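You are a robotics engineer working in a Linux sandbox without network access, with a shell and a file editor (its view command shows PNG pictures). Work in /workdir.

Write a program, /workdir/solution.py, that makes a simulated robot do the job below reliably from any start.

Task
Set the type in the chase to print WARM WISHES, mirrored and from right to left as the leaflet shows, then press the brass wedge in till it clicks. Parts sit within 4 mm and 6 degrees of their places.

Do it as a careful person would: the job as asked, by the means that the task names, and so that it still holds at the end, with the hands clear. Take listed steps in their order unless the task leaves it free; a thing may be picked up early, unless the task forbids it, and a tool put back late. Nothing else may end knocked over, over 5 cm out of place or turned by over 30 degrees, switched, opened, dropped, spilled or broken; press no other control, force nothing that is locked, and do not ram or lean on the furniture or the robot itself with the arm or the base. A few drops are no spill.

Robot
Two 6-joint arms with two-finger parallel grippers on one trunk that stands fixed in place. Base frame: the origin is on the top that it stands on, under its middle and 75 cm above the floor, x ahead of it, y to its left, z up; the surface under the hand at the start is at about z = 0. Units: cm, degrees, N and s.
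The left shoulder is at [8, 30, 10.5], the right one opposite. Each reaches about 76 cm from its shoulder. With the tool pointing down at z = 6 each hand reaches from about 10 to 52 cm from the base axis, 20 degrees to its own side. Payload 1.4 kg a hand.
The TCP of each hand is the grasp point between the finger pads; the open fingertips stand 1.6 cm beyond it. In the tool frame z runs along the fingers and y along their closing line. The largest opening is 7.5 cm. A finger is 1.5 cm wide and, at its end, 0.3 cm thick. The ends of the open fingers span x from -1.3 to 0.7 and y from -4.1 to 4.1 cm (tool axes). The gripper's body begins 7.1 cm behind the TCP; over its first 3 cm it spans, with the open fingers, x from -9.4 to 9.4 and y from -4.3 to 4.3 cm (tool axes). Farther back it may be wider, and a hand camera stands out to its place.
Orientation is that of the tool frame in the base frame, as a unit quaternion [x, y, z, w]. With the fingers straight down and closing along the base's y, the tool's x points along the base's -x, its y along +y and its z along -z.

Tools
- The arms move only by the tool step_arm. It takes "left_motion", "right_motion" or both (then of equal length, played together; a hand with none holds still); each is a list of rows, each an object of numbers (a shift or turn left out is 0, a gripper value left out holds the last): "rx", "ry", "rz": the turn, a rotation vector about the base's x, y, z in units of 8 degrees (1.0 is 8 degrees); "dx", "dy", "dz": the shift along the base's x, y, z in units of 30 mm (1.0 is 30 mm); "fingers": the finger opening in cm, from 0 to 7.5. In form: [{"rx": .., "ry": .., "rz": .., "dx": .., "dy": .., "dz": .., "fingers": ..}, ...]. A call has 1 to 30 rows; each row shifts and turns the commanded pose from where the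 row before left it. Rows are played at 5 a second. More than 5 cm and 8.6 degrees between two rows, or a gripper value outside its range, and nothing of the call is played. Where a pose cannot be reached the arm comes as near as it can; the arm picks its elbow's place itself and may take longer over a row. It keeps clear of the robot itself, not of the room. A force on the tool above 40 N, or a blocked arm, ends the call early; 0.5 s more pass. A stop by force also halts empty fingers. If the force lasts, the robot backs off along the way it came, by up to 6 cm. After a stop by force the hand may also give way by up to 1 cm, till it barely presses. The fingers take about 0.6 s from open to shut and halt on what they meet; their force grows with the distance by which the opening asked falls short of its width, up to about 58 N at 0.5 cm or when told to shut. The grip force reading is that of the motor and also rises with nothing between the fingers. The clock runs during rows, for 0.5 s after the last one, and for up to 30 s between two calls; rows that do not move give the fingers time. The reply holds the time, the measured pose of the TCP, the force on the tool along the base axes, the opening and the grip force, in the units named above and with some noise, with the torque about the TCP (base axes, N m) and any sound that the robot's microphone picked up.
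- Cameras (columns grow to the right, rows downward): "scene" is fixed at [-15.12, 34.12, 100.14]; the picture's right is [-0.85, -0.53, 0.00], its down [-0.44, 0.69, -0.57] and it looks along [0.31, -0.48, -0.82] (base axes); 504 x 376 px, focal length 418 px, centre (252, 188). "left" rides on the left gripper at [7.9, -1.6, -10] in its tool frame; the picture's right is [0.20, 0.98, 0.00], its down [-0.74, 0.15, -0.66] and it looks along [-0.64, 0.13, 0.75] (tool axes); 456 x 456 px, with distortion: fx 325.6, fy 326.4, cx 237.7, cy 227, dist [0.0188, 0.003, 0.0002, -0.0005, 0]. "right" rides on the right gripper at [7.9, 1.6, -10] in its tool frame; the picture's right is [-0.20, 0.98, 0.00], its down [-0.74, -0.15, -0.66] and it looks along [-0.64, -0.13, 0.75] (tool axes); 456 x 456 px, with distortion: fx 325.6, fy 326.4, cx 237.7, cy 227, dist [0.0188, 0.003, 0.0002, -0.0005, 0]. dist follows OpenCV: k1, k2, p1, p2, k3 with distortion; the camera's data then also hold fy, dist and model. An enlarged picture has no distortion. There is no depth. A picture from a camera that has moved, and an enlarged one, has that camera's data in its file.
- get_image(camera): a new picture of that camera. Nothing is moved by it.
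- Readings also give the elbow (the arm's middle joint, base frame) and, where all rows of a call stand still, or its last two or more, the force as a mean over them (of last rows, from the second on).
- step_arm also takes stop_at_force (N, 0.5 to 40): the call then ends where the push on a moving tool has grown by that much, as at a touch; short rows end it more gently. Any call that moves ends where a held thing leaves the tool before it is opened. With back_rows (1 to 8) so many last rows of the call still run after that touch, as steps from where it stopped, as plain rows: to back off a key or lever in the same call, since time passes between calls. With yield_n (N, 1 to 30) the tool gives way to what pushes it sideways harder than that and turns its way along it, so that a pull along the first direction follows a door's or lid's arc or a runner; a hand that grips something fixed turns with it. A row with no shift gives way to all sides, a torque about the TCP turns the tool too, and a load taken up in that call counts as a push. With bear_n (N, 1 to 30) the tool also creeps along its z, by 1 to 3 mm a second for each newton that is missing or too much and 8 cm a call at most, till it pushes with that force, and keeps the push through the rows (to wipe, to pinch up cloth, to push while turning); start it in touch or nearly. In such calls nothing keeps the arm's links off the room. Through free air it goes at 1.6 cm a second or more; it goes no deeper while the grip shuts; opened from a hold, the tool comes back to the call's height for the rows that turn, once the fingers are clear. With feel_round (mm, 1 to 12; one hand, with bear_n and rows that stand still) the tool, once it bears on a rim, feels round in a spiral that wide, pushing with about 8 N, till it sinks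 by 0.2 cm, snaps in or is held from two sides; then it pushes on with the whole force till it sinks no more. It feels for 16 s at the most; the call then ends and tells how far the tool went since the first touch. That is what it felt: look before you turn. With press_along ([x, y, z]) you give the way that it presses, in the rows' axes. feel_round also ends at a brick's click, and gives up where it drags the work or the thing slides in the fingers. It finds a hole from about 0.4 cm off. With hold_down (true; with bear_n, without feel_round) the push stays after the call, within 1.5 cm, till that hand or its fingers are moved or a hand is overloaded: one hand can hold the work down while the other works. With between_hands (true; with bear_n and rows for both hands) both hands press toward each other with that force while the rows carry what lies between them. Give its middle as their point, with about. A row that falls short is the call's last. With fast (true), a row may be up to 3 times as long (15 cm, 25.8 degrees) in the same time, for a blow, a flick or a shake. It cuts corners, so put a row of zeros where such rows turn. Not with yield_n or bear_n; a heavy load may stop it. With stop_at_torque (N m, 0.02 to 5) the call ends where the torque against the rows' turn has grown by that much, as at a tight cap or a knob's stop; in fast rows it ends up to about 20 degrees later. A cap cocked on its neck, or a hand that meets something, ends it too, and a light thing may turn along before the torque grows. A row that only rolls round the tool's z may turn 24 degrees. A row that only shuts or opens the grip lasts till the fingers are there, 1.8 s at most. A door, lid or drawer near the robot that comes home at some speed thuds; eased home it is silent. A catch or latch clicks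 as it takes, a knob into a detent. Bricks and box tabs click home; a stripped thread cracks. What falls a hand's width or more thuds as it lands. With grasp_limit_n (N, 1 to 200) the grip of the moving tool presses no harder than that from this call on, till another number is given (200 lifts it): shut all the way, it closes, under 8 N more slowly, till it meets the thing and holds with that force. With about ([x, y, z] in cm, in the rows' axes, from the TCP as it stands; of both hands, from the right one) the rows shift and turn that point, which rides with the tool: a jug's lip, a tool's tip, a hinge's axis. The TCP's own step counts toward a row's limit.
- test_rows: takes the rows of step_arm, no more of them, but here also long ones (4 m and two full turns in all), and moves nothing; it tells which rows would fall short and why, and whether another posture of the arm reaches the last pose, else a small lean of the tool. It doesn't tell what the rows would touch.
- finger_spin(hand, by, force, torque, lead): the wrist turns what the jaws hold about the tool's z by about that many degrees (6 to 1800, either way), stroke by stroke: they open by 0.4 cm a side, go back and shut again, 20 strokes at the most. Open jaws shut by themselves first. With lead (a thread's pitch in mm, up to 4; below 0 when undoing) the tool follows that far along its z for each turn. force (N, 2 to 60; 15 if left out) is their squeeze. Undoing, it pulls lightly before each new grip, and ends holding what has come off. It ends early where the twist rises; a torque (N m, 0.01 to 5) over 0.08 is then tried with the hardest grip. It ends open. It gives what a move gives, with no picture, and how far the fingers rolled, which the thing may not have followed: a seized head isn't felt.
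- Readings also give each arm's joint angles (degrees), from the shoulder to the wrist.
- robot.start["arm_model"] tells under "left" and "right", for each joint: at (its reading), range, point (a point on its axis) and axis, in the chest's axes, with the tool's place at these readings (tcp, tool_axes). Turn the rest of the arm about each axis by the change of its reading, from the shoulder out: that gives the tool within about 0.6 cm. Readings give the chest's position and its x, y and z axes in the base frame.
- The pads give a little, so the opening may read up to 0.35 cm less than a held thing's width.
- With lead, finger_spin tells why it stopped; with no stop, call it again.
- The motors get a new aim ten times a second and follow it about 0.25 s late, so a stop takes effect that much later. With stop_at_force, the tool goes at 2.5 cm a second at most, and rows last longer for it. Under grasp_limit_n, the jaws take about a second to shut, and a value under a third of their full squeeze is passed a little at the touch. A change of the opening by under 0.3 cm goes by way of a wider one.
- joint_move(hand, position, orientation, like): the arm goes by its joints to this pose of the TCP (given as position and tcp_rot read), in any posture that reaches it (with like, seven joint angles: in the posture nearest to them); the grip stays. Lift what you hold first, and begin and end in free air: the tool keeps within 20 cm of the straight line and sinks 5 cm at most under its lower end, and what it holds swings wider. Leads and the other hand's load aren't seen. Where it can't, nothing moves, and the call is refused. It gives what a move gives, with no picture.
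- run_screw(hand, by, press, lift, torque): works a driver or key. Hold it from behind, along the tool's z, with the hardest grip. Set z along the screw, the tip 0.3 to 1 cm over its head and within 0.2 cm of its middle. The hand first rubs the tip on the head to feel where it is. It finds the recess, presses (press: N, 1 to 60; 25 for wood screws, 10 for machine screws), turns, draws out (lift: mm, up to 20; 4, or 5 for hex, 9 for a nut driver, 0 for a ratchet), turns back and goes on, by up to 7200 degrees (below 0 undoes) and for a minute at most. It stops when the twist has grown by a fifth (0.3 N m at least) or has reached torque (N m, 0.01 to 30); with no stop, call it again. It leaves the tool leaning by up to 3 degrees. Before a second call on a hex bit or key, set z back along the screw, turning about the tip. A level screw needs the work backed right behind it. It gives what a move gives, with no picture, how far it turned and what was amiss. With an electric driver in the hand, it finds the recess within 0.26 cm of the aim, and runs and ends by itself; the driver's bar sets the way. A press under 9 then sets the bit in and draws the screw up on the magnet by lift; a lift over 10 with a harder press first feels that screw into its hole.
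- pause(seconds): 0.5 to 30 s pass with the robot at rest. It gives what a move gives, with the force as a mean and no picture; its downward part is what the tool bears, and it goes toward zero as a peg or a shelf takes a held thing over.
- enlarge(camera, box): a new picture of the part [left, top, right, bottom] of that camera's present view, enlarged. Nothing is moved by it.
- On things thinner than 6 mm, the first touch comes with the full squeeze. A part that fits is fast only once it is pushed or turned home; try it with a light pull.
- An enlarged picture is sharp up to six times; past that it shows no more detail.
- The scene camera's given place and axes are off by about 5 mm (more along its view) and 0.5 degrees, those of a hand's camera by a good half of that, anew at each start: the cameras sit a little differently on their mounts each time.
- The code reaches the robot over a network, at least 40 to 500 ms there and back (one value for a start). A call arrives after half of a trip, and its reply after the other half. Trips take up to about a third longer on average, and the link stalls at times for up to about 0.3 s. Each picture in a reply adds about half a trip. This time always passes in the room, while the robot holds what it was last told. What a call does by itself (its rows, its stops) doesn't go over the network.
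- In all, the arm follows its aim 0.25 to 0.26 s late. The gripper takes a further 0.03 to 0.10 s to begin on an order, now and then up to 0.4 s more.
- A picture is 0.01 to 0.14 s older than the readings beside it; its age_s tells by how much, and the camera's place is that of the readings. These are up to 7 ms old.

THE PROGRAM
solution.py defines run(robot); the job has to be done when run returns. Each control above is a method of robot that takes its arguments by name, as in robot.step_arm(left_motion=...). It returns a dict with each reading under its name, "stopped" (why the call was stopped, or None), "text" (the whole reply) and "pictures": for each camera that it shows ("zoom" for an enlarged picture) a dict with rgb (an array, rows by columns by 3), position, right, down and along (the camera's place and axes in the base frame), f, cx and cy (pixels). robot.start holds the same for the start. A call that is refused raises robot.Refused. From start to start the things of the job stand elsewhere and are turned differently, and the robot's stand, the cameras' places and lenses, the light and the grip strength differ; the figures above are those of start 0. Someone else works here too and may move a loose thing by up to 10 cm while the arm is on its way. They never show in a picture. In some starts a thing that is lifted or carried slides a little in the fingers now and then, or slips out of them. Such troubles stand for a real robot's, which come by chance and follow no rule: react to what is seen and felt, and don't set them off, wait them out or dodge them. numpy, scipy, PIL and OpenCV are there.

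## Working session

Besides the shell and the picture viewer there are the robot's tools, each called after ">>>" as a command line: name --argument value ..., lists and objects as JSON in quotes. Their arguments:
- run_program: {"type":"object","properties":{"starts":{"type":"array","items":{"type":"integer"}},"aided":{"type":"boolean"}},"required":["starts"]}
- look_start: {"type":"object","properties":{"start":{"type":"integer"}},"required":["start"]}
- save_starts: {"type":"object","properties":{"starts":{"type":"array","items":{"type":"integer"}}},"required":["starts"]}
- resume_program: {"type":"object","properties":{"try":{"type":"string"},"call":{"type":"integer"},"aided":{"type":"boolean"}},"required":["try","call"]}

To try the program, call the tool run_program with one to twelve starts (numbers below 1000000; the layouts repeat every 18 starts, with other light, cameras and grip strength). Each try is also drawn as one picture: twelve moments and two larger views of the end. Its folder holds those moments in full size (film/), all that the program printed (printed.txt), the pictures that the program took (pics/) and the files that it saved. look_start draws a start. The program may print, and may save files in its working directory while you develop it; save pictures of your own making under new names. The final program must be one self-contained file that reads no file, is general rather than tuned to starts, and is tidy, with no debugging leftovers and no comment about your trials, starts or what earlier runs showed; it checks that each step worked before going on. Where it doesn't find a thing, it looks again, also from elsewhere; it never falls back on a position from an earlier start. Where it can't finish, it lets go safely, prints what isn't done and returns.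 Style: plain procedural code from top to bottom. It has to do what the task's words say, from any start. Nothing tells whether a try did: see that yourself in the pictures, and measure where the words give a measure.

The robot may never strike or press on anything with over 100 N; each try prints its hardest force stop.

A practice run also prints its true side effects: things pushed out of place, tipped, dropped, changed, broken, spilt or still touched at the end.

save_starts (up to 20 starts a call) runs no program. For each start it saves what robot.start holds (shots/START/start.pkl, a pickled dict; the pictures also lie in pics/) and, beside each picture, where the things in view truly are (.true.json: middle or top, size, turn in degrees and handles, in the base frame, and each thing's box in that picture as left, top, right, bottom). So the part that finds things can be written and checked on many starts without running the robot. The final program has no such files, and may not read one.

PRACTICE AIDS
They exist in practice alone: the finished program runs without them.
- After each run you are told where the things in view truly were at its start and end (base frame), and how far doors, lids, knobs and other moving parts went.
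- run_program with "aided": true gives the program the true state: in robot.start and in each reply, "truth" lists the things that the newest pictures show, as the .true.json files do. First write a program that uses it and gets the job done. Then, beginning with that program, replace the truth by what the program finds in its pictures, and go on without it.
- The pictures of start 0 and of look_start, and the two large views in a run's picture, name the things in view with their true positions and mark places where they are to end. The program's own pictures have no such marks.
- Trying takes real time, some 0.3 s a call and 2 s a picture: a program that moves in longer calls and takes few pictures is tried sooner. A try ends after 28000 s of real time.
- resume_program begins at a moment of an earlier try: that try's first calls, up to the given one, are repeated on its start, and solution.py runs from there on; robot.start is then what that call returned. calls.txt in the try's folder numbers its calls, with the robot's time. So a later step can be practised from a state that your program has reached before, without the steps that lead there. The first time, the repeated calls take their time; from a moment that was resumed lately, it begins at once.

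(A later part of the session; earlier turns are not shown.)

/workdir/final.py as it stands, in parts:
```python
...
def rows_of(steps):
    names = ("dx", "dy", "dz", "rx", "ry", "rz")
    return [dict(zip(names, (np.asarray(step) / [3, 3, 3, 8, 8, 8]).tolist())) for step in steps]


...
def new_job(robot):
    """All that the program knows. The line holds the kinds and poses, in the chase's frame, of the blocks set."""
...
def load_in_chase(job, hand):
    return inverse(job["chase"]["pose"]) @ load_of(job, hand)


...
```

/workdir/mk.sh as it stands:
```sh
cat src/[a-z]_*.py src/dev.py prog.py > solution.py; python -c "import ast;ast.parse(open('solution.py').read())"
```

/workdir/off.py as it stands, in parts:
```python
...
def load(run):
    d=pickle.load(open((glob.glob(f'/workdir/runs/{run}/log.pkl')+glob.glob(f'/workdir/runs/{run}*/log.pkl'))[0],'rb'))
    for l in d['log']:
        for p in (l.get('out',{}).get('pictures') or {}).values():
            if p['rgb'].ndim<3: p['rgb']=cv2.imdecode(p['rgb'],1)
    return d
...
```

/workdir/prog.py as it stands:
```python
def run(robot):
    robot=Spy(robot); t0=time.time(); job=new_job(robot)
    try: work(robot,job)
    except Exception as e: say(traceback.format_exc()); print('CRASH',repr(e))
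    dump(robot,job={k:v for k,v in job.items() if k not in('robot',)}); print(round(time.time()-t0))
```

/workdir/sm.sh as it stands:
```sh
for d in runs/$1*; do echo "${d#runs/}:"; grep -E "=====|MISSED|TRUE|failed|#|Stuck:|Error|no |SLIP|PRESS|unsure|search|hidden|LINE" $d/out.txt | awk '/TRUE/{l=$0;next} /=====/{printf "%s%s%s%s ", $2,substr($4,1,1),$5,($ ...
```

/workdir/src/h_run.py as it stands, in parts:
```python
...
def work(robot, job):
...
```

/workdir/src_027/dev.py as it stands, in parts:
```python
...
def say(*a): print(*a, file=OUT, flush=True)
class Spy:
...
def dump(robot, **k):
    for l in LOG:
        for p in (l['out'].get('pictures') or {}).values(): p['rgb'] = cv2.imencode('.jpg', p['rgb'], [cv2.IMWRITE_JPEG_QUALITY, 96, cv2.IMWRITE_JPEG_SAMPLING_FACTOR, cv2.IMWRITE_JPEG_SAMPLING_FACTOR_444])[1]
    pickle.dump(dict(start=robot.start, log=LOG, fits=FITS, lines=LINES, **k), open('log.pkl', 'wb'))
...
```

>>> run_program --starts '[72,73,75,79,80,82,83,84]' --aided true

```text
start 72: the program ran to its end; ended at 812 s after 636 calls; force stops 0; side effects: none; picture: runs/028_start72/film.png
truly, at the start (base frame, cm): type chase middle [26.5, -24.7, 0.9], turned -90.0 degrees; letter w block middle [27.0, 6.3, 1.6], turned -135.0 degrees; letter a block middle [10.8, -54.7, 1.2], turned 125.0 degrees; letter r block middle [53.7, 7.8, 1.2], turned -31.0 degrees; snowflake block middle [11.0, -11.4, 1.2], turned -83.0 degrees; letter w block middle [5.4, -48.6, 1.2], turned -167.0 degrees; letter i block middle [33.7, -11.4, 1.2], turned -154.0 degrees; letter s block middle [36.1, -28.1, 1.4], turned 129.0 degrees; letter h block middle [14.7, -23.5, 1.2], turned -175.0 degrees; letter e block middle [11.4, 4.8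, 1.2], turned 168.0 degrees; letter s block middle [42.0, -38.5, 1.2], turned -62.0 degrees; brass wedge middle [41.6, -10.9, 1.6], turned -18.0 degrees; round album tag middle [44.5, 24.0, 1.8], turned -86.0 degrees; snowflake stud middle [32.8, 29.5, 0.4], turned -90.0 degrees; printed proof card middle [38.4, -22.2, 0.1], turned -93.0 degrees; teal album cover middle [44.5, 39.5, 2.3], turned -91.0 degrees
truly, at the end (base frame, cm): type chase middle [26.5, -24.7, 0.9], turned -90.0 degrees; letter w block middle [26.5, -34.5, 2.0], turned -90.0 degrees; letter a block middle [26.5, -32.3, 2.0], turned -90.0 degrees; letter r block middle [26.5, -30.4, 2.0], turned -90.0 degrees; letter m block middle [26.5, -28.4, 2.0], turned -90.0 degrees; snowflake block middle [26.5, -26.2, 2.0], turned -90.0 degrees; letter w block middle [26.5, -23.8, 2.0], turned -90.0 degrees; letter i block middle [26.5, -22.1, 2.0], turned -90.0 degrees; letter s block middle [26.6, -16.1, 2.0], turned -90.0 degrees; letter h block middle [26.6, -19.2, 2.0], turned -90.0 degrees; letter e block middle [26.6, -17.6, 2.0], turned -90.0 degrees; letter s block middle [26.5, -20.8, 2.0], turned -90.0 degrees; brass wedge middle [26.5, -14.3, 2.4], turned 90.0 degrees; printed proof card middle [38.4, -22.2, 0.1], turned -93.0 degrees; letter t block middle [29.5, -48.5, 1.6], turned -88.0 degrees; red type tray middle [29.5, -48.5, 0.4], turned -90.0 degrees
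The line is set and the wedge has clicked home.
1031

start 73: the program ran to its end; ended at 827 s after 708 calls; force stops 0; side effects: none; picture: runs/028_start73/film.png
truly, at the start (base frame, cm): type chase middle [26.5, -13.5, 0.9], turned -90.0 degrees; letter w block middle [9.1, -10.5, 1.2], turned 61.0 degrees; letter a block middle [14.7, -16.5, 1.2], turned -130.0 degrees; letter r block middle [31.0, 5.8, 1.6], turned 34.0 degrees; letter m block middle [14.9, -36.9, 1.2], turned 106.0 degrees; snowflake block middle [44.6, 19.3, 1.2], turned 4.0 degrees; letter w block middle [40.9, -52.9, 1.2], turned 31.0 degrees; letter i block middle [9.7, 8.9, 1.2], turned -98.0 degrees; letter s block middle [38.0, -32.1, 1.6], turned 5.0 degrees; letter h block middle [37.8, -22.4, 1.4], turned -149.0 degrees; letter e block middle [35.1, -8.2, 1.2], turned 84.0 degrees; letter s block middle [16.4, -22.0, 1.2], turned -8.0 degrees; brass wedge middle [40.6, -5.9, 1.6], turned 109.0 degrees; round album tag middle [44.5, 34.0, 1.8], turned -86.0 degrees; paper leaf spray middle [31.0, 32.5, 1.1], turned -90.0 degrees; leaf rest middle [31.0, 32.5, 0.4], turned -90.0 degrees
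truly, at the end (base frame, cm): type chase middle [26.5, -13.5, 0.9], turned -90.0 degrees; letter w block middle [26.5, -23.3, 2.0], turned -90.0 degrees; letter a block middle [26.5, -21.1, 2.0], turned -90.0 degrees; letter r block middle [26.5, -19.2, 2.0], turned -90.0 degrees; letter m block middle [26.5, -17.2, 2.0], turned -90.0 degrees; snowflake block middle [26.5, -15.0, 2.0], turned -90.0 degrees; letter w block middle [26.5, -12.6, 2.0], turned -90.0 degrees; letter i block middle [26.5, -10.8, 2.0], turned -89.0 degrees; letter s block middle [26.5, -4.9, 2.0], turned -89.0 degrees; letter h block middle [26.5, -7.9, 2.0], turned -89.0 degrees; letter e block middle [26.5, -6.3, 2.0], turned -89.0 degrees; letter s block middle [26.5, -9.6, 2.0], turned -89.0 degrees; brass wedge middle [26.5, -3.2, 2.4], turned 89.0 degrees; letter o block middle [35.5, 11.5, 1.6], turned -96.0 degrees; printed proof card middle [40.9, -19.6, 0.1], turned -99.0 degrees; round album tag middle [44.5, 34.0, 1.8], turned -86.0 degrees
The line is set and the wedge has clicked home.
1098

start 75: the program ran to its end; ended at 1141 s after 766 calls; force stops 0; side effects: none; picture: runs/028_start75/film.png
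truly, at the start (base frame, cm): type chase middle [28.9, -13.4, 0.9], turned -95.0 degrees; letter w block middle [26.6, 7.5, 1.6], turned -96.0 degrees; letter a block middle [39.5, -8.3, 1.2], turned -13.0 degrees; letter r block middle [45.7, 19.5, 1.2], turned 89.0 degrees; letter m block middle [16.6, -33.7, 1.2], turned -96.0 degrees; snowflake block middle [44.6, -2.7, 1.2], turned -64.0 degrees; letter w block middle [17.4, -4.5, 1.2], turned -123.0 degrees; letter i block middle [9.0, 7.0, 1.2], turned 88.0 degrees; letter s block middle [38.6, -36.7, 1.6], turned -102.0 degrees; letter h block middle [37.9, -44.6, 1.6], turned 57.0 degrees; letter e block middle [35.0, 6.3, 1.6], turned 30.0 degrees; brass wedge middle [40.0, -1.5, 1.6], turned -80.0 degrees; round album tag middle [44.5, 34.0, 1.8], turned -86.0 degrees; paper leaf spray middle [31.0, 32.5, 1.1], turned -90.0 degrees; leaf rest middle [31.0, 32.5, 0.4], turned -90.0 degrees; snowflake stud middle [32.8, 39.5, 0.4], turned -90.0 degrees
truly, at the end (base frame, cm): type chase middle [28.9, -13.4, 0.9], turned -95.0 degrees; letter w block middle [28.9, -12.5, 2.0], turned -94.0 degrees; letter a block middle [28.3, -20.9, 2.0], turned -95.0 degrees; letter r block middle [28.4, -19.1, 2.0], turned -95.0 degrees; letter m block middle [28.6, -17.1, 2.0], turned -94.0 degrees; snowflake block middle [28.7, -14.8, 2.0], turned -94.0 degrees; letter w block middle [28.1, -23.2, 2.0], turned -95.0 degrees; letter i block middle [29.1, -10.7, 2.0], turned 86.0 degrees; letter s block middle [29.6, -4.8, 2.0], turned -95.0 degrees; letter h block middle [29.3, -7.9, 2.0], turned -94.0 degrees; letter e block middle [29.5, -6.3, 2.0], turned -94.0 degrees; letter s block middle [29.2, -9.5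, 2.0], turned -94.0 degrees; brass wedge middle [29.7, -3.1, 2.4], turned -96.0 degrees; printed proof card middle [40.5, -18.0, 0.1], turned -93.0 degrees; paper leaf spray middle [31.0, 32.5, 1.1], turned -90.0 degrees; leaf rest middle [31.0, 32.5, 0.4], turned -90.0 degrees
The line is set and the wedge has clicked home.
1323

start 79: the program ran to its end; ended at 963 s after 738 calls; force stops 0; side effects: none; picture: runs/028_start79/film.png
truly, at the start (base frame, cm): type chase middle [26.0, -12.2, 0.9], turned -89.0 degrees; letter a block middle [5.2, -44.9, 1.2], turned 79.0 degrees; letter r block middle [44.4, -2.1, 1.2], turned 8.0 degrees; letter m block middle [15.3, -37.0, 1.2], turned 85.0 degrees; snowflake block middle [25.2, 26.6, 1.2], turned -34.0 degrees; letter w block middle [33.9, -23.8, 1.2], turned -13.0 degrees; letter i block middle [18.2, -1.3, 1.2], turned 21.0 degrees; letter s block middle [16.7, -21.0, 1.2], turned 47.0 degrees; letter h block middle [43.4, -38.0, 1.2], turned -91.0 degrees; letter e block middle [9.8, -0.3, 1.2], turned 9.0 degrees; letter s block middle [33.2, -16.3, 1.2], turned 135.0 degrees; brass wedge middle [33.5, -11.1, 1.6], turned -37.0 degrees; round album tag middle [44.5, 34.0, 1.8], turned -86.0 degrees; paper leaf spray middle [31.0, 32.5, 1.1], turned -90.0 degrees; leaf rest middle [31.0, 32.5, 0.4], turned -90.0 degrees; snowflake stud middle [32.8, 39.5, 0.4], turned -90.0 degrees
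truly, at the end (base frame, cm): type chase middle [26.0, -12.2, 0.9], turned -89.0 degrees; letter w block middle [26.0, -11.3, 2.0], turned -89.0 degrees; letter a block middle [26.2, -19.8, 2.0], turned -89.0 degrees; letter r block middle [26.1, -17.9, 2.0], turned -89.0 degrees; letter m block middle [26.1, -15.9, 2.0], turned -89.0 degrees; snowflake block middle [26.0, -13.7, 2.0], turned 91.0 degrees; letter w block middle [26.2, -22.0, 2.0], turned -89.0 degrees; letter i block middle [25.9, -9.6, 2.0], turned 91.0 degrees; letter s block middle [25.8, -3.6, 2.0], turned -89.0 degrees; letter h block middle [25.9, -6.7, 2.0], turned -89.0 degrees; letter e block middle [25.9, -5.1, 2.0], turned -89.0 degrees; letter s block middle [25.9, -8.3, 2.0], turned -89.0 degrees; brass wedge middle [25.8, -1.9, 2.4], turned 91.0 degrees; printed proof card middle [40.5, -18.0, 0.1], turned -93.0 degrees; paper leaf spray middle [31.0, 32.5, 1.1], turned -90.0 degrees; leaf rest middle [31.0, 32.5, 0.4], turned -90.0 degrees
The line is set and the wedge has clicked home.
1178

start 80: the program ran to its end; ended at 1180 s after 729 calls; force stops 0; side effects: none; picture: runs/028_start80/film.png
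truly, at the start (base frame, cm): type chase middle [22.9, -19.2, 0.9], turned -91.0 degrees; letter a block middle [37.8, -38.0, 1.2], turned 108.0 degrees; letter r block middle [22.0, 1.4, 1.6], turned -23.0 degrees; letter m block middle [1.2, -46.8, 1.2], turned -180.0 degrees; letter w block middle [31.2, -29.1, 1.2], turned 79.0 degrees; letter i block middle [9.0, 9.1, 1.2], turned -180.0 degrees; letter s block middle [39.4, -17.5, 1.2], turned 6.0 degrees; letter h block middle [23.6, -38.2, 1.6], turned 16.0 degrees; letter e block middle [15.1, -23.6, 1.2], turned -57.0 degrees; letter s block middle [36.0, -25.6, 1.4], turned 174.0 degrees; brass wedge middle [32.9, -11.0, 1.6], turned 152.0 degrees; round album tag middle [39.5, 29.0, 1.8], turned -86.0 degrees; type leaflet middle [53.2, -27.1, 13.3], turned -94.0 degrees; printed proof card middle [35.4, -22.2, 0.1], turned -68.0 degrees; teal album cover middle [39.5, 44.5, 2.3], turned -91.0 degrees; letter t block middle [24.2, -43.3, 1.6], turned -84.0 degrees
truly, at the end (base frame, cm): type chase middle [22.9, -19.2, 0.9], turned -91.0 degrees; letter w block middle [22.9, -18.3, 2.0], turned -91.0 degrees; letter a block middle [22.7, -26.8, 2.0], turned -91.0 degrees; letter r block middle [22.8, -24.9, 2.0], turned -91.0 degrees; letter m block middle [22.8, -22.9, 2.0], turned -91.0 degrees; snowflake block middle [22.9, -20.7, 2.0], turned 89.0 degrees; letter w block middle [22.7, -29.0, 2.0], turned -91.0 degrees; letter i block middle [22.9, -16.6, 2.0], turned -91.0 degrees; letter s block middle [23.0, -10.6, 2.0], turned -91.0 degrees; letter h block middle [23.0, -13.7, 2.0], turned -91.0 degrees; letter e block middle [23.0, -12.1, 2.0], turned -91.0 degrees; letter s block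 middle [22.9, -15.3, 2.0], turned -91.0 degrees; brass wedge middle [23.0, -8.9, 2.4], turned -91.0 degrees; printed proof card middle [35.4, -22.2, 0.1], turned -68.0 degrees; letter t block middle [24.2, -43.3, 1.6], turned -84.0 degrees; red type tray middle [24.2, -43.3, 0.4], turned -86.0 degrees
The line is set and the wedge has clicked home.
1379

start 82: the program ran to its end; ended at 996 s after 696 calls; force stops 0; side effects: none; picture: runs/028_start82/film.png
truly, at the start (base frame, cm): type chase middle [26.5, -3.8, 0.9], turned -87.0 degrees; letter w block middle [48.1, 30.1, 1.2], turned 146.0 degrees; letter a block middle [37.7, -14.8, 1.3], turned 33.0 degrees; letter r block middle [14.2, 3.7, 1.2], turned 130.0 degrees; letter m block middle [13.0, -2.3, 1.2], turned -121.0 degrees; snowflake block middle [10.1, 12.8, 1.2], turned 45.0 degrees; letter w block middle [31.4, -39.4, 1.2], turned -125.0 degrees; letter i block middle [14.3, -17.7, 1.2], turned -33.0 degrees; letter s block middle [45.2, -29.7, 1.2], turned -177.0 degrees; letter h block middle [43.4, -23.7, 1.2], turned 115.0 degrees; letter e block middle [34.4, 5.0, 1.2], turned 135.0 degrees; letter s block middle [34.3, -1.8, 1.2], turned 178.0 degrees; brass wedge middle [41.0, 2.4, 1.6], turned 139.0 degrees; letter o block middle [35.5, 21.5, 1.6], turned -96.0 degrees; letter t block middle [29.5, -28.5, 1.6], turned -88.0 degrees; red type tray middle [29.5, -28.5, 0.4], turned -90.0 degrees
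truly, at the end (base frame, cm): type chase middle [26.5, -3.8, 0.9], turned -87.0 degrees; letter w block middle [26.9, -13.6, 2.0], turned -87.0 degrees; letter a block middle [26.8, -11.4, 2.0], turned -87.0 degrees; letter r block middle [26.8, -9.5, 2.0], turned -87.0 degrees; letter m block middle [26.7, -7.5, 2.0], turned -87.0 degrees; snowflake block middle [26.6, -5.3, 2.0], turned 93.0 degrees; letter w block middle [26.5, -2.9, 2.0], turned -87.0 degrees; letter i block middle [26.4, -1.2, 2.0], turned -87.0 degrees; letter s block middle [26.1, 4.8, 2.0], turned -87.0 degrees; letter h block middle [26.2, 1.7, 2.0], turned -87.0 degrees; letter e block middle [26.1, 3.3, 2.0], turned -87.0 degrees; letter s block middle [26.3, 0.1, 2.0], turned -87.0 degrees; brass wedge middle [26.0, 6.5, 2.4], turned 92.0 degrees; letter o block middle [35.5, 21.5, 1.6], turned -96.0 degrees; green type tray middle [29.5, 21.5, 0.4], turned -90.0 degrees; letter n block middle [23.5, 21.5, 1.6], turned -94.0 degrees
The line is set and the wedge has clicked home.
1236

start 83: the program ran to its end; ended at 762 s after 615 calls; force stops 0; side effects: none; picture: runs/028_start83/film.png
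truly, at the start (base frame, cm): type chase middle [25.4, -23.4, 0.9], turned -90.0 degrees; letter w block middle [46.1, -3.2, 1.2], turned 163.0 degrees; letter a block middle [35.7, -13.1, 1.2], turned 41.0 degrees; letter r block middle [30.2, 0.5, 1.6], turned 152.0 degrees; letter m block middle [33.0, -21.9, 1.2], turned -132.0 degrees; letter w block middle [43.4, -29.2, 1.3], turned 168.0 degrees; letter i block middle [38.7, -26.0, 1.4], turned -46.0 degrees; letter s block middle [43.5, -50.4, 1.2], turned 110.0 degrees; letter h block middle [22.2, -52.9, 1.6], turned 61.0 degrees; letter e block middle [40.2, 10.6, 1.2], turned -148.0 degrees; letter s block middle [12.0, -44.6, 1.2], turned 147.0 degrees; brass wedge middle [42.2, -17.8, 1.6], turned 112.0 degrees; printed proof card middle [39.9, -29.2, 0.1], turned -91.0 degrees; round album tag middle [44.5, 24.0, 1.8], turned -86.0 degrees; snowflake stud middle [32.8, 29.5, 0.4], turned -90.0 degrees; teal album cover middle [44.5, 39.5, 2.3], turned -91.0 degrees
truly, at the end (base frame, cm): type chase middle [25.4, -23.4, 0.9], turned -90.0 degrees; letter w block middle [25.5, -33.2, 2.0], turned -90.0 degrees; letter a block middle [25.4, -31.0, 2.0], turned -90.0 degrees; letter r block middle [25.5, -29.1, 2.0], turned -90.0 degrees; letter m block middle [25.5, -27.1, 2.0], turned -90.0 degrees; snowflake block middle [25.4, -24.9, 2.0], turned 90.0 degrees; letter w block middle [25.4, -22.5, 2.0], turned -90.0 degrees; letter i block middle [25.4, -20.8, 2.0], turned 90.0 degrees; letter s block middle [25.3, -14.8, 2.0], turned -90.0 degrees; letter h block middle [25.4, -17.9, 2.0], turned -90.0 degrees; letter e block middle [25.3, -16.2, 2.0], turned -90.0 degrees; letter s block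 middle [25.4, -19.5, 2.0], turned -90.0 degrees; brass wedge middle [25.3, -13.1, 2.4], turned 91.0 degrees; printed proof card middle [39.9, -29.2, 0.1], turned -91.0 degrees; letter t block middle [29.0, -49.8, 1.6], turned -88.0 degrees; red type tray middle [29.0, -49.8, 0.4], turned -90.0 degrees
The line is set and the wedge has clicked home.
1010

start 84: the program ran to its end; ended at 1056 s after 727 calls; force stops 0; side effects: none; picture: runs/028_start84/film.png
truly, at the start (base frame, cm): type chase middle [29.6, -2.9, 0.9], turned -86.0 degrees; letter w block middle [3.9, 8.7, 1.2], turned 117.0 degrees; letter a block middle [11.9, -10.2, 1.2], turned -140.0 degrees; letter r block middle [18.4, -3.7, 1.2], turned 98.0 degrees; letter m block middle [40.9, -8.5, 1.4], turned 21.0 degrees; snowflake block middle [20.3, 6.6, 1.2], turned 55.0 degrees; letter w block middle [18.0, -9.4, 1.2], turned -76.0 degrees; letter i block middle [43.5, 24.4, 1.2], turned 91.0 degrees; letter s block middle [13.6, -16.2, 1.2], turned -4.0 degrees; letter h block middle [13.8, 5.8, 1.2], turned -21.0 degrees; letter e block middle [42.1, 35.0, 1.2], turned 33.0 degrees; letter s block middle [43.7, -24.7, 1.2], turned -1.0 degrees; brass wedge middle [37.6, 3.2, 1.6], turned -91.0 degrees; letter o block middle [35.5, 21.5, 1.6], turned -96.0 degrees; letter t block middle [29.5, -28.5, 1.6], turned -88.0 degrees; red type tray middle [29.5, -28.5, 0.4], turned -90.0 degrees
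truly, at the end (base frame, cm): type chase middle [29.6, -2.9, 0.9], turned -86.0 degrees; letter w block middle [30.2, -12.7, 2.0], turned -86.0 degrees; letter a block middle [30.1, -10.4, 2.0], turned -86.0 degrees; letter r block middle [29.9, -8.6, 2.0], turned -86.0 degrees; letter m block middle [29.8, -6.6, 2.0], turned -86.0 degrees; snowflake block middle [29.7, -4.3, 2.0], turned 94.0 degrees; letter w block middle [29.5, -2.0, 2.0], turned -86.0 degrees; letter i block middle [29.4, -0.2, 2.0], turned -86.0 degrees; letter s block middle [29.3, 1.0, 2.0], turned -86.0 degrees; letter h block middle [29.2, 2.7, 2.0], turned -86.0 degrees; letter e block middle [29.1, 4.3, 2.0], turned -85.0 degrees; letter s block middle [29.0, 5.8, 2.0], turned -87.0 degrees; brass wedge middle [28.9, 7.4, 2.4], turned -87.0 degrees; letter o block middle [35.5, 21.5, 1.6], turned -96.0 degrees; printed proof card middle [40.6, -10.5, 0.1], turned -82.0 degrees; green type tray middle [29.5, 21.5, 0.4], turned -90.0 degrees
The line is set and the wedge has clicked home.
1289
```

```bash
cd /workdir && sh sm.sh 028 | sed 's/{ HELD PRESS[^}]*}/HP/' | cut -c1-520; cat src/dev.py | head -0; tail -5 runs/028_start72/calls.txt; ls runs/028_start72 | head -20; du -sh runs; df -h /workdir | tail -1
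```

```text
028_start72:
Wr14 sssAr26 Rl43 { # 175 step_arm None ['left hand out of reach, approached as far as the arm can: row 6 (row 6: the arm is stre} Mr26>put Mr0 *r0 uWr0 Ir0 Sr14>put Sr0 Hr-12 Er0 Sr0 wedger26 SNAP 
TRUE chase [26.5, -24.7, 0.9] -90.0:  W(9.8) A(7.6) R(5.7) M(3.7) *(1.5) W(-0.9) I(-2.6) S(-8.6) H(-5.5) E(-7.1) S(-3.9) wedge(-10.4,2.4,y-180)
028_start73:
Wr0 Ar-12 Rl26 uMr-12>put Mr0 us*l26 Wr43>put Wr0 Ir14 Sr-12>put Sr0 Hr14 Er0>put Er0 Sr0>put Sr0 wedgel26 SNAP HP 
TRUE chase [26.5, -13.5, 0.9] -90.0:  W(9.8) A(7.6) R(5.7) M(3.7) *(1.5) W(-0.9) I(-2.7,y1) S(-8.6,y1) H(-5.6,y1) E(-7.2,y1) S(-3.9,y1) wedge(-10.3,2.4,y179)
028_start75:
Wr14 PICK Wr0 Al36 PICK Ar0>put Ar0 uRl0>put Rr0 sssMr-12 HOVER PICK Mr-12>put Mr0 *l26 Wl0>put Wr0 Ir0 Sr-31>put Sr0 Hr14 El14 Sr0 wedgel14 SNAP HP 
TRUE chase [28.9, -13.4, 0.9] -95.0:  W(-0.9,y1) A(7.5) R(5.7) M(3.7,y1) *(1.4,y1) W(9.8) I(-2.7,y-179) S(-8.6) H(-5.5,y1) E(-7.1,y1) S(-3.9,y1) wedge(-10.3,2.4,y-1)
028_start79:
ssWr0>put Wr0 uuusussssusssssAr14>put Ar0 sRl26 Mr0 *l0>put u*r0 uWl14 Ir0 Sr0 Hr14 Er14 Sr-12>put Sr0 wedger0 SNAP HP 
TRUE chase [26.0, -12.2, 0.9] -89.0:  W(-0.9) A(7.6) R(5.7) M(3.7) *(1.5,y-180) W(9.8) I(-2.6,y-180) S(-8.6) H(-5.5) E(-7.1) S(-3.9) wedge(-10.3,2.4,y-180)
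028_start80:
Wr0 Ar-12 Rr0 NOPLAN sNOPLAN sMr-24>put PICK ssuMr36>put uMr0 sssu*r26 HOVER PICK *l-12>put *r0 Wl26 Ir0 Sr14 Hr0>put Hr0 El26 { # 570 step_arm None ["left hand out of reach, approached as far as the arm can: row 7 (row 7: the arm can't t} Sr0>put Sr0 wedger0 SNAP HP 
TRUE chase [22.9, -19.2, 0.9] -91.0:  W(-0.9) A(7.6) R(5.7) M(3.7) *(1.5,y-180) W(9.8) I(-2.6) S(-8.6) H(-5.5) E(-7.1) S(-3.9) wedge(-10.3,2.4)
028_start82:
uWl36>put Wr0 Ar0>put Ar0 Rr0>put Rr0 Mr0 *r14 PICK *r14 ssWr-24>put Wr0 Il26 Sr14 Hr36 Er0 Sr36 wedgel26 SNAP HP 
TRUE chase [26.5, -3.8, 0.9] -87.0:  W(9.8) A(7.6) R(5.7) M(3.7) *(1.5,y-180) W(-0.9) I(-2.6) S(-8.6) H(-5.5) E(-7.1) S(-3.9) wedge(-10.3,2.4,y179)
028_start83:
Wr26 { # 61 step_arm None ['right hand out of reach, approached as far as the arm can: row 1 (row 1: joint 6 at its } Ar0 Rr0 Mr0 *r-31>put *r0 uWr26 Ir0 Sr-12 Hr14 Er26 Sr14 wedger0 MISS MISS SNAP HP 
TRUE chase [25.4, -23.4, 0.9] -90.0:  W(9.8) A(7.6) R(5.7) M(3.7) *(1.5,y-180) W(-0.9) I(-2.6,y-180) S(-8.6) H(-5.5) E(-7.2) S(-3.9) wedge(-10.3,2.4,y-179)
028_start84:
Wr0>put Wr0 Ar0 Rr0>put Rr0 Mr0>put Mr0 *r14 Wr14 uuIl0 Sr-12>put Sl0 Hr14 PICK Hl0 El43 Sr0>put Sl0 wedgel14 SNAP HP 
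TRUE chase [29.6, -2.9, 0.9] -86.0:  W(9.8) A(7.5) R(5.7) M(3.7) *(1.4,y-180) W(-0.9) I(-2.7) S(-3.9) H(-5.6) E(-7.2,y1) S(-8.7,y-1) wedge(-10.3,2.4,y-1)
632 807.4 s enlarge
633 809.5 s step_arm
634 809.7 s enlarge
635 811.9 s step_arm
636 812.2 s enlarge
calls.txt
film
film.png
log.pkl
out.txt
pics
printed.txt
solution.py
2.5G	runs
/dev/vda        252G  4.1G   78G   5% /
```

```bash
cd /workdir && grep -E "^TRUE|=====|MISSED" runs/027_start67/out.txt | cut -c1-90; cat > t44.py <<'EOF'
import pickle,sys,glob,numpy as np
# report truth jumps of things not near a hand (moved by someone else)
for d in sorted(glob.glob('runs/%s*'%sys.argv[1])):
    L=pickle.load(open(d+'/log.pkl','rb'))
    last={}
    seq=[dict(n=0,out=L['start'],read=L['start'])]+L['log']
    path=[]
    out=[]
    for l in seq:
        r=l['read']
        path.append((l['n'],np.array(r['left_position']),np.array(r['right_position'])))
        t=l['out'].get('truth')
        if not t or not l['out'].get('pictures'): continue
        t=t['things'] if isinstance(t,dict) else t
        names=[x['name'] for x in t]
        for x in t:
            nm=x['name']
            if nm in('letter w block','letter s block','thumb nut','snowflake stud') or names.count(nm)>1: continue
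            p=np.array(x['centre'])
            if nm in last:
                n0,p0=last[nm]
                if np.linalg.norm(p-p0)>0.8:
                    near=min(np.linalg.norm(h-p0) for n,a,b in path if n>=n0 for h in(a,b))
                    if near>3.5: out.append('%s n%d-%d moved %.1f (hand %.1f)'%(nm,n0,l['n'],np.linalg.norm(p-p0),near))
            last[nm]=(l['n'],p)
    print(d[5:],out)
EOF
python t44.py 02[678]
```

```text
===== W 15 right -31 LOOSE cam -1.0 face 0 [ 15.28 -30.25   1.17] (array([25.5, -6. ]), 0)
===== W 35 right 0  cam 1.0 face 0 [25.55 -5.81  1.22] True 80
TRUE chase [18.8, -47.8, 0.9] 173.0:  W(9.7,0.2,2.0,y1,t0)
===== A 78 right 0  cam -1.0 face 0 [ 15.54 -57.73   1.3 ] True 138
TRUE chase [18.8, -47.8, 0.9] 173.0:  W(9.9,0.1,2.0,y0,t0) A(7.5,0.1,2.0,y0,t0)
===== R 136 right -12  cam 1.0 face 0 [ 14.51 -15.38   1.29] True 215
===== R 145 right -24  cam 1.0 face 0 [ 12.92 -15.71   1.24] True 233
TRUE chase [18.8, -47.8, 0.9] 173.0:  W(9.9,0.1,2.0,y0,t0) A(7.6,0.1,2.0,y0,t0) R(5.7,0.1,
===== M 205 right 26  cam 1.0 face 0 [ 43.53 -61.12   1.52] True 330
   MISSED 17.0 [ 0.69 -0.03  0.72]
TRUE chase [17.8, -47.8, 0.9] 174.0:  W(9.7,-0.2,2.0,y-1,t0) A(7.3,-0.0,2.0,y0,t0) R(5.4,-
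===== * 282 right 26  cam -1.0 face 0 [ 43.53 -37.63   1.01] True 431
TRUE chase [17.8, -47.8, 0.9] 174.0:  W(9.8,-0.2,2.0,y0,t0) A(7.6,-0.1,2.0,y0,t0) R(5.6,-0
===== W 326 right 0  cam -1.0 face 0 [ 37.61 -57.11   1.17] (array([ 21.5, -57. ]), 0) 484
===== W 348 right 0  cam 1.0 face 0 [ 21.44 -56.97   1.28] True 516
TRUE chase [17.8, -47.8, 0.9] 174.0:  W(9.8,-0.2,2.0,y0,t0) A(7.6,-0.1,2.0,y0,t0) R(5.6,-0
===== I 390 right 0  cam -1.0 face 0 [31.55 -6.43  0.93] True 570
TRUE chase [17.8, -47.8, 0.9] 174.0:  W(9.8,-0.2,2.0,y0,t0) A(7.6,-0.1,2.0,y0,t0) R(5.6,-0
===== S 439 right 0  cam 1.0 face 0 [ 31.13 -36.49   0.98] True 638
TRUE chase [17.8, -47.8, 0.9] 174.0:  W(9.8,-0.2,2.0,y0,t0) A(7.6,-0.1,2.0,y0,t0) R(5.7,-0
===== H 486 right 0  cam 1.0 face 0 [ 28.57 -56.63   1.06] True 694
TRUE chase [17.8, -47.8, 0.9] 174.0:  W(9.8,-0.2,2.0,y0,t0) A(7.6,-0.1,2.0,y0,t0) R(5.6,-0
===== E 528 right 0  cam 1.0 face 0 [ 38.24 -32.55   0.95] True 750
TRUE chase [17.8, -47.8, 0.9] 174.0:  W(9.8,-0.2,2.0,y0,t0) A(7.6,-0.1,2.0,y0,t0) R(5.6,-0
===== S 573 right 26  cam -1.0 face 0 [ 42.74 -68.44   1.3 ] (array([ 21.5, -57. ]), 0) 80
===== S 585 right 36  cam -1.0 face 0 [ 42.74 -68.42   1.42] (array([ 21.5, -57. ]), 0) 82
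===== S 606 right 0  cam 1.0 face 0 [ 21.7  -57.2    1.49] True 863
TRUE chase [17.8, -47.8, 0.9] 174.0:  W(9.8,-0.2,2.0,y0,t0) A(7.6,-0.1,2.0,y0,t0) R(5.7,-0
===== wedge 655 right 14  cam -1.0 face 0 [ 42.72 -30.22   1.56] True 929
TRUE chase [17.8, -47.8, 0.9] 174.0:  W(9.8,-0.2,2.0,y0,t0) A(7.6,-0.1,2.0,y0,t0) R(5.7,-0
TRUE chase [17.8, -47.8, 0.9] 174.0:  W(9.8,-0.2,2.0,y0,t0) A(7.6,-0.1,2.0,y0,t0) R(5.7,-0
026_start14 []
026_start36 []
026_start40 []
026_start48 ['letter h block n148-150 moved 6.6 (hand 8.7)']
026_start5 []
026_start51 ['letter a block n67-70 moved 7.4 (hand 5.0)']
026_start53 []
026_start57 []
027_start56 ['letter r block n174-176 moved 5.9 (hand 4.8)']
027_start58 []
027_start59 []
027_start60 []
027_start63 []
027_start67 []
027_start68 ['letter r block n149-153 moved 7.2 (hand 7.6)']
027_start69 []
028_start72 []
028_start73 []
028_start75 []
028_start79 []
028_start80 ['letter m block n166-172 moved 9.1 (hand 7.4)']
028_start82 ['snowflake block n273-277 moved 7.3 (hand 8.4)']
028_start83 []
028_start84 []
```

```bash
cd /workdir && for s in 5 36; do echo "--- $s"; awk '/===== wedge/{f=1} f' runs/026_start$s/out.txt | grep -E "=====|SLIP|#|closed|MISSED|examine|search" | cut -c1-200; done; grep -l SLIPPED runs/*/out.txt
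```

```text
--- 5
===== wedge 743 right 0  cam -1.0 face 3 [25.96 -9.11  1.94] (array([ 31.5, -11.4]), 3) 955
   closed 2.55 53.7
===== wedge 759 right -24  cam 1.0 face 0 [26.57 -9.09  1.68] True 979
   closed 2.52 54.0
   # 771 step_arm stopped in row 14 (right hand): the held thing left the tool; the commanded pose is now the measured one []
   SLIPPED [ 19.45 -12.36   0.  ]
===== wedge 775 right -31  cam -1.0 face 1 [ 24.44 -12.19   0.59] (array([29.18, -7.81]), 0) 1006
   closed 2.56 53.6
===== wedge 796 right -12  cam -1.0 face 0 [29.14 -8.02  1.64] True 1040
   closed 2.57 54.2
   SLIPPED [29.12 -8.09  0.  ]
   # 807 step_arm stopped in row 2 (right hand): the held thing left the tool; the commanded pose is now the measured one []
===== wedge 810 right 0  cam -1.0 face 3 [32.53 -6.5   1.04] (array([26.7 , -9.61]), 3) 1061
   closed 3.14 53.3
===== wedge 833 right -31  cam -1.0 face 3 [ 27.35 -11.06   1.18] (array([27.19, -4.68]), 0) 1096
   closed 1.37 54.0
===== wedge 854 right -12  cam 1.0 face 0 [27.25 -4.64  1.91] True 1128
   closed 2.52 53.9
   search [ 18.5 -30.5   0. ]
   examine wedge [ 17.02 -29.66   1.65] 5.063427402654882 11.135129958044482
===== wedge 906 right -12  cam 1.0 face 3 [ 17.96 -29.51   2.89] (array([29.89, -8.2 ]), 3) 1197
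   closed 2.55 53.8
===== wedge 920 right -24  cam 1.0 face 0 [ 17.69 -29.51   2.79] True 1218
   closed 2.52 54.3
   MISSED -17.0 [-0.06  0.27  0.83]
   # 975 step_arm None ['heard: snap']
   search [ 18.5 -30.5   0. ]
   search [ 13.5 -37.    0. ]
   examine unsure wedge [ 17.19 -28.27   0.99] 4.382028365520559 0
   search [29.   0.5  0. ]
   search [ 37.5 -51.    0. ]
   search [36.5 18.   0. ]
   search [  7.5 -38.    0. ]
   examine unsure wedge [ 17.19 -28.25   0.99] 4.084999936480646 0
   search [17. 27.  0.]
   search [24.5 41.5  0. ]
   search [  0. -35.   0.]
   examine unsure wedge [ 19.39 -31.25   1.93] 2.3274868363804573 0
   search [ 7.5 -6.5  0. ]
   search [  0.5 -59.5   0. ]
   search [42.5 46.   0. ]
   examine unsure E [40.61 36.08  2.43] 6.0928325616619805 0
   examine unsure E [41.18 51.97  2.34] 3.2465071966969647 0
   examine unsure S [40.56 36.62  3.02] 4.80868756844169 1
   search [58.5 28.5  0. ]
   search [17.5 47.5  0. ]
   search [ 9.5 41.   0. ]
   search [ 8. 51.  0.]
   search [ 8.5 61.   0. ]
   search [ 2.  38.5  0. ]
   search [ 5. 69.  0.]
   search [ 39.5 -16.    0. ]
   search [26.  50.5  0. ]
   search [ 0. 24.  0.]
   search [62.5 21.5  0. ]
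   search [ 2.5 45.   0. ]
   search [ 1.5 56.   0. ]
   # 1068 step_arm None ['left hand out of reach, approached as far as the arm can: row 27 (row 27: joint 4 at its end (1 is at the shoulder); short by 1.0 cm and 4.0 degrees)']
   # 1069 step_arm None ['left hand out of reach, approached as far as the arm can: row 4 (row 4: joint 4 at its end (1 is at the shoulder); short by 1.8 cm and 4.0 degrees)']
   search [63.5 35.5  0. ]
   search [ 12.5 -31.    0. ]
   search [29.5 18.   0. ]
   search [12.5 35.5  0. ]
   search [13.5 56.5  0. ]
   search [35.5 69.   0. ]
   search [34.  58.5  0. ]
   search [ 19. -57.   0.]
   search [-1. -9.  0.]
   search [19. 37.  0.]
   search [61.5 -6.5  0. ]
   search [-0.5 65.5  0. ]
   search [15. 22.  0.]
   search [54.  34.5  0. ]
   examine unsure E [41.56 34.57  1.08] 3.337027197523753 0
   examine unsure E [41.02 36.37  1.35] 5.590762604246884 1
   search [-1.  34.5  0. ]
   search [63.  41.5  0. ]
   search [14.  69.5  0. ]
   search [36.5 64.   0. ]
   search [49.  54.5  0. ]
   search [ 7. 37.  0.]
   search [30.5 69.5  0. ]
   search [ 18.  -29.5   0. ]
--- 36
===== wedge 619 right 26  cam 1.0 face 0 [ 42.03 -10.77   1.79] True 746
   closed 2.54 58.0
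   # 667 step_arm None ['heard: snap']
runs/023_start36/out.txt
runs/023_start5/out.txt
runs/026_start5/out.txt
```

```bash
cd /workdir && for s in 023_start5 023_start36; do echo "--- $s"; grep -E -B3 -A1 "SLIP" runs/$s/out.txt | cut -c1-170; grep -c "=====" runs/$s/out.txt;  grep "=====" runs/$s/out.txt | tail -5 | cut -c1-120; done; echo; grep -h "load sight" runs/02[678]*/out.txt | grep -c "True$"; grep "load sight" runs/02[678]*/out.txt | grep "True$" | cut -c6-150 | head -40
```

```text
--- 023_start5
   at [-0.08 -0.    0.14  0.08  0.17  0.15]
   closed 2.51 54.2
   # 667 step_arm stopped in row 9 (right hand): the held thing left the tool; the commanded pose is now the measured one []
   SLIPPED [ 26.61 -17.19   0.  ]
===== wedge 671 right 0  cam -1.0 face 2 [ 24.46 -14.64   0.6 ] (array([ 32.3 , -14.39]), 2) 828
20
===== E 571 right 0  cam 1.0 face 0 [11.73 -2.57  1.3 ] True 709
===== S 612 right 0  cam 1.0 face 0 [ 29.03 -30.54   1.06] True 757
===== wedge 652 right 0  cam 1.0 face 0 [26.07 -8.79  1.49] True 801
===== wedge 671 right 0  cam -1.0 face 2 [ 24.46 -14.64   0.6 ] (array([ 32.3 , -14.39]), 2) 828
===== wedge 691 right 36  cam 1.0 face 1 [ 31.42 -13.17   0.78] (array([27.05, -7.24]), 0) 856
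--- 023_start36
   at [-0.04 -0.08  0.07  0.13  0.    0.17]
   closed 2.5 57.5
   # 636 step_arm stopped in row 7 (right hand): the held thing left the tool; the commanded pose is now the measured one []
   SLIPPED [ 41.66 -10.54   0.  ]
===== wedge 640 right 14  cam -1.0 face 3 [42.72 -6.78  1.91] (array([ 36.3 , -14.89]), 3) 726
18
===== S 579 right 0  cam 1.0 face 0 [ 37.04 -31.52   1.2 ] True 661
===== wedge 624 right 26  cam 1.0 face 0 [ 41.97 -10.85   1.91] True 702
===== wedge 640 right 14  cam -1.0 face 3 [42.72 -6.78  1.91] (array([ 36.3 , -14.89]), 3) 726
===== wedge 663 right -31  cam 1.0 face 4 [ 35.53 -13.49   1.65] (array([16.5 , -1.36]), 0) 757
===== wedge 685 right 0  cam -1.0 face 0 [16.5  -1.55  2.13] True 786

68
026_start14/out.txt:   load sight 0.78 body 0.73 ink 0.79 score 6.24 [-0.14  0.01  0.12  0.73  2.55  0.28] True
026_start14/out.txt:   load sight 0.64 body 0.75 ink 0.82 score 4.29 [ 0.09  0.05  0.1  -0.12  6.25  0.29] True
026_start14/out.txt:   load sight 0.62 body 0.76 ink 0.82 score 4.22 [ 0.73 -0.1  -0.37  0.63 14.09 -0.23] True
026_start14/out.txt:   load sight 0.80 body 0.89 ink 0.74 score 7.56 [-0.01 -0.02  0.02  0.13  3.61 -0.1 ] True
026_start36/out.txt:   load sight 0.56 body 0.78 ink 0.53 score 2.72 [-0.29 -0.04 -0.04 -0.05  0.99 -0.41] True
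026_start36/out.txt:   load sight 0.76 body 0.82 ink 0.00 score 4.92 [-0.03  0.02 -0.26  0.18  9.07 -0.25] True
026_start36/out.txt:   load sight 0.63 body 0.88 ink 0.80 score 5.36 [ 0.23  0.03 -0.14 -0.56  5.14 -0.19] True
026_start36/out.txt:   load sight 0.49 body 0.93 ink 0.00 score 4.69 [ 0.25  0.03 -0.48 -0.09  3.17  0.41] True
026_start40/out.txt:   load sight 0.77 body 0.88 ink 0.63 score 6.81 [-0.24 -0.06  0.37 -0.18  1.28  0.38] True
026_start40/out.txt:   load sight 0.79 body 0.88 ink 0.63 score 5.78 [-0.18 -0.04  0.05  0.15  4.51  0.12] True
026_start40/out.txt:   load sight 0.51 body 0.70 ink 0.61 score 2.17 [-0.16 -0.01  0.1  -0.18 -6.78 -0.07] True
026_start40/out.txt:   load sight 0.65 body 0.66 ink 0.67 score 3.22 [ 0.19  0.01 -0.19 -0.37  5.41  0.32] True
026_start48/out.txt:   load sight 0.81 body 0.82 ink 0.60 score 6.60 [-0.06  0.01 -0.13  0.38  1.97  0.06] True
026_start5/out.txt:   load sight 0.72 body 0.83 ink 0.62 score 5.31 [-0.18 -0.08  0.28 -0.22  2.4  -0.04] True
026_start5/out.txt:   load sight 0.63 body 0.87 ink 0.00 score 5.19 [-0.22 -0.05  0.25 -0.01  2.19  0.08] True
026_start5/out.txt:   load sight 0.53 body 0.84 ink 0.00 score 4.04 [ 0.08  0.05  0.22 -0.51  4.67 -0.3 ] True
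026_start51/out.txt:   load sight 0.79 body 0.77 ink 0.55 score 4.84 [ 0.01  0.    0.07  0.38  3.17 -0.24] True
026_start51/out.txt:   load sight 0.73 body 0.79 ink 0.73 score 4.73 [-0.23  0.03  0.46  0.37  6.33 -0.03] True
026_start53/out.txt:   load sight 0.70 body 0.83 ink 0.75 score 6.01 [-0.25  0.08  0.22 -0.07  2.87 -0.04] True
026_start57/out.txt:   load sight 0.72 body 0.71 ink 0.65 score 4.24 [-0.3   0.02  0.4   0.68  2.66 -0.56] True
026_start57/out.txt:   load sight 0.66 body 0.79 ink 0.66 score 4.84 [-0.01  0.04 -0.11 -0.86  1.42  0.26] True
026_start57/out.txt:   load sight 0.71 body 0.87 ink 0.58 score 5.14 [-0.17  0.05  0.24  0.21  4.25 -0.1 ] True
027_start56/out.txt:   load sight 0.75 body 0.80 ink 0.00 score 5.03 [ 0.08 -0.04  0.3   0.22 18.55  1.05] True
027_start56/out.txt:   load sight 0.75 body 0.84 ink 0.73 score 5.52 [ 0.11  0.03  0.01 -0.07  4.13  0.25] True
027_start56/out.txt:   load sight 0.64 body 0.66 ink 0.75 score 3.04 [ 0.11  0.07 -0.3   0.5  -4.65 -0.29] True
027_start56/out.txt:   load sight 0.75 body 0.74 ink 0.60 score 3.68 [-0.24 -0.12  0.4   0.54 -0.24 -0.14] True
027_start56/out.txt:   load sight 0.66 body 0.81 ink 0.66 score 4.90 [-0.23 -0.01 -0.14 -0.21  0.8  -0.55] True
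027_start56/out.txt:   load sight 0.69 body 0.85 ink 0.71 score 5.88 [-0.45 -0.07  0.13 -0.31  2.84 -0.08] True
027_start56/out.txt:   load sight 0.53 body 0.89 ink 0.00 score 4.69 [-0.12 -0.   -0.1   0.38 -0.8  -0.06] True
027_start58/out.txt:   load sight 0.81 body 0.84 ink 0.86 score 6.64 [-0.12 -0.03  0.47 -0.27  3.15  0.17] True
027_start58/out.txt:   load sight 0.52 body 0.60 ink 0.92 score 3.12 [ 0.22 -0.01 -0.1   0.02  5.58 -0.21] True
027_start58/out.txt:   load sight 0.72 body 0.71 ink 0.87 score 5.75 [-0.15  0.03  0.18  0.06  2.29  0.22] True
027_start59/out.txt:   load sight 0.79 body 0.84 ink 0.54 score 5.60 [-0.05 -0.02 -0.05 -0.48  4.7   0.38] True
027_start59/out.txt:   load sight 0.54 body 0.83 ink 0.00 score 4.12 [ 0.1   0.01  0.13  0.25  2.79 -0.13] True
027_start60/out.txt:   load sight 0.80 body 0.83 ink 0.46 score 4.51 [-0.14 -0.   -0.44 -0.25  1.64  0.2 ] True
027_start60/out.txt:   load sight 0.70 body 0.81 ink 0.55 score 4.58 [ 0.07  0.02 -0.03 -0.28 -3.39 -0.04] True
027_start60/out.txt:   load sight 0.58 body 0.90 ink 0.84 score 5.25 [-0.12  0.02  0.09  0.24  6.43 -0.08] True
027_start60/out.txt:   load sight 0.69 body 0.85 ink 0.00 score 5.32 [-0.32 -0.01 -0.16 -0.96  1.97  0.46] True
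027_start63/out.txt:   load sight 0.74 body 0.75 ink 0.00 score 3.32 [ 0.28  0.04 -0.4   0.48 16.1  -0.35] True
027_start63/out.txt:   load sight 0.62 body 0.70 ink 0.61 score 3.18 [ 0.06 -0.09 -0.06  0.28  8.3   0.18] True
```

```bash
cd /workdir && cat > prog_drop.py <<'EOF'
_play = play
DROPS = {}
def play(job, hand, steps, fingers=None, **options):
    held = job[hand]["held"]
    caller = sys._getframe(1).f_code.co_name
    if held and caller == 'travel' and len(steps) > 2:
        key = len(job["line"])
        if DROPS.get(key, 0) > 0 and RNG.random() < 0.8:
            DROPS[key] -= 1
            k = int(RNG.integers(1, min(len(steps), 28) + 1))
            _play(job, hand, steps[:k - 1], fingers, **options) if k > 1 else None
            say("   DROP", held["kind"], load_in_chase(job, hand)[:3, 3])
            rows = rows_of([steps[k - 1], np.zeros(6)]); rows[0]["fingers"] = held["width"] + 0.7
            job["robot"].step_arm(**{hand + "_motion": rows})
            return _play(job, hand, np.zeros((3, 6)), 0)
    return _play(job, hand, steps, fingers, **options)

def run(robot):
    global RNG
    RNG = np.random.default_rng(int(abs(robot.start["right_position"][2]) * 1000))
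    DROPS.update({11: 2, int(RNG.integers(0, 4)): 1, int(RNG.integers(4, 11)): 1})
    robot=Spy(robot); t0=time.time(); job=new_job(robot)
    try: work(robot,job)
    except Exception as e: say(traceback.format_exc()); print('CRASH',repr(e))
    dump(robot,job={k:v for k,v in job.items() if k not in('robot',)}); print(round(time.time()-t0))
EOF
cp prog.py prog_plain.py; cp prog_drop.py prog.py; sh mk.sh; cp final.py final_028.py; sed -i 's/"=====|MISSED|TRUE|/"=====|DROP|MISSED|TRUE|/' sm.sh
```

```text
(no output)
```

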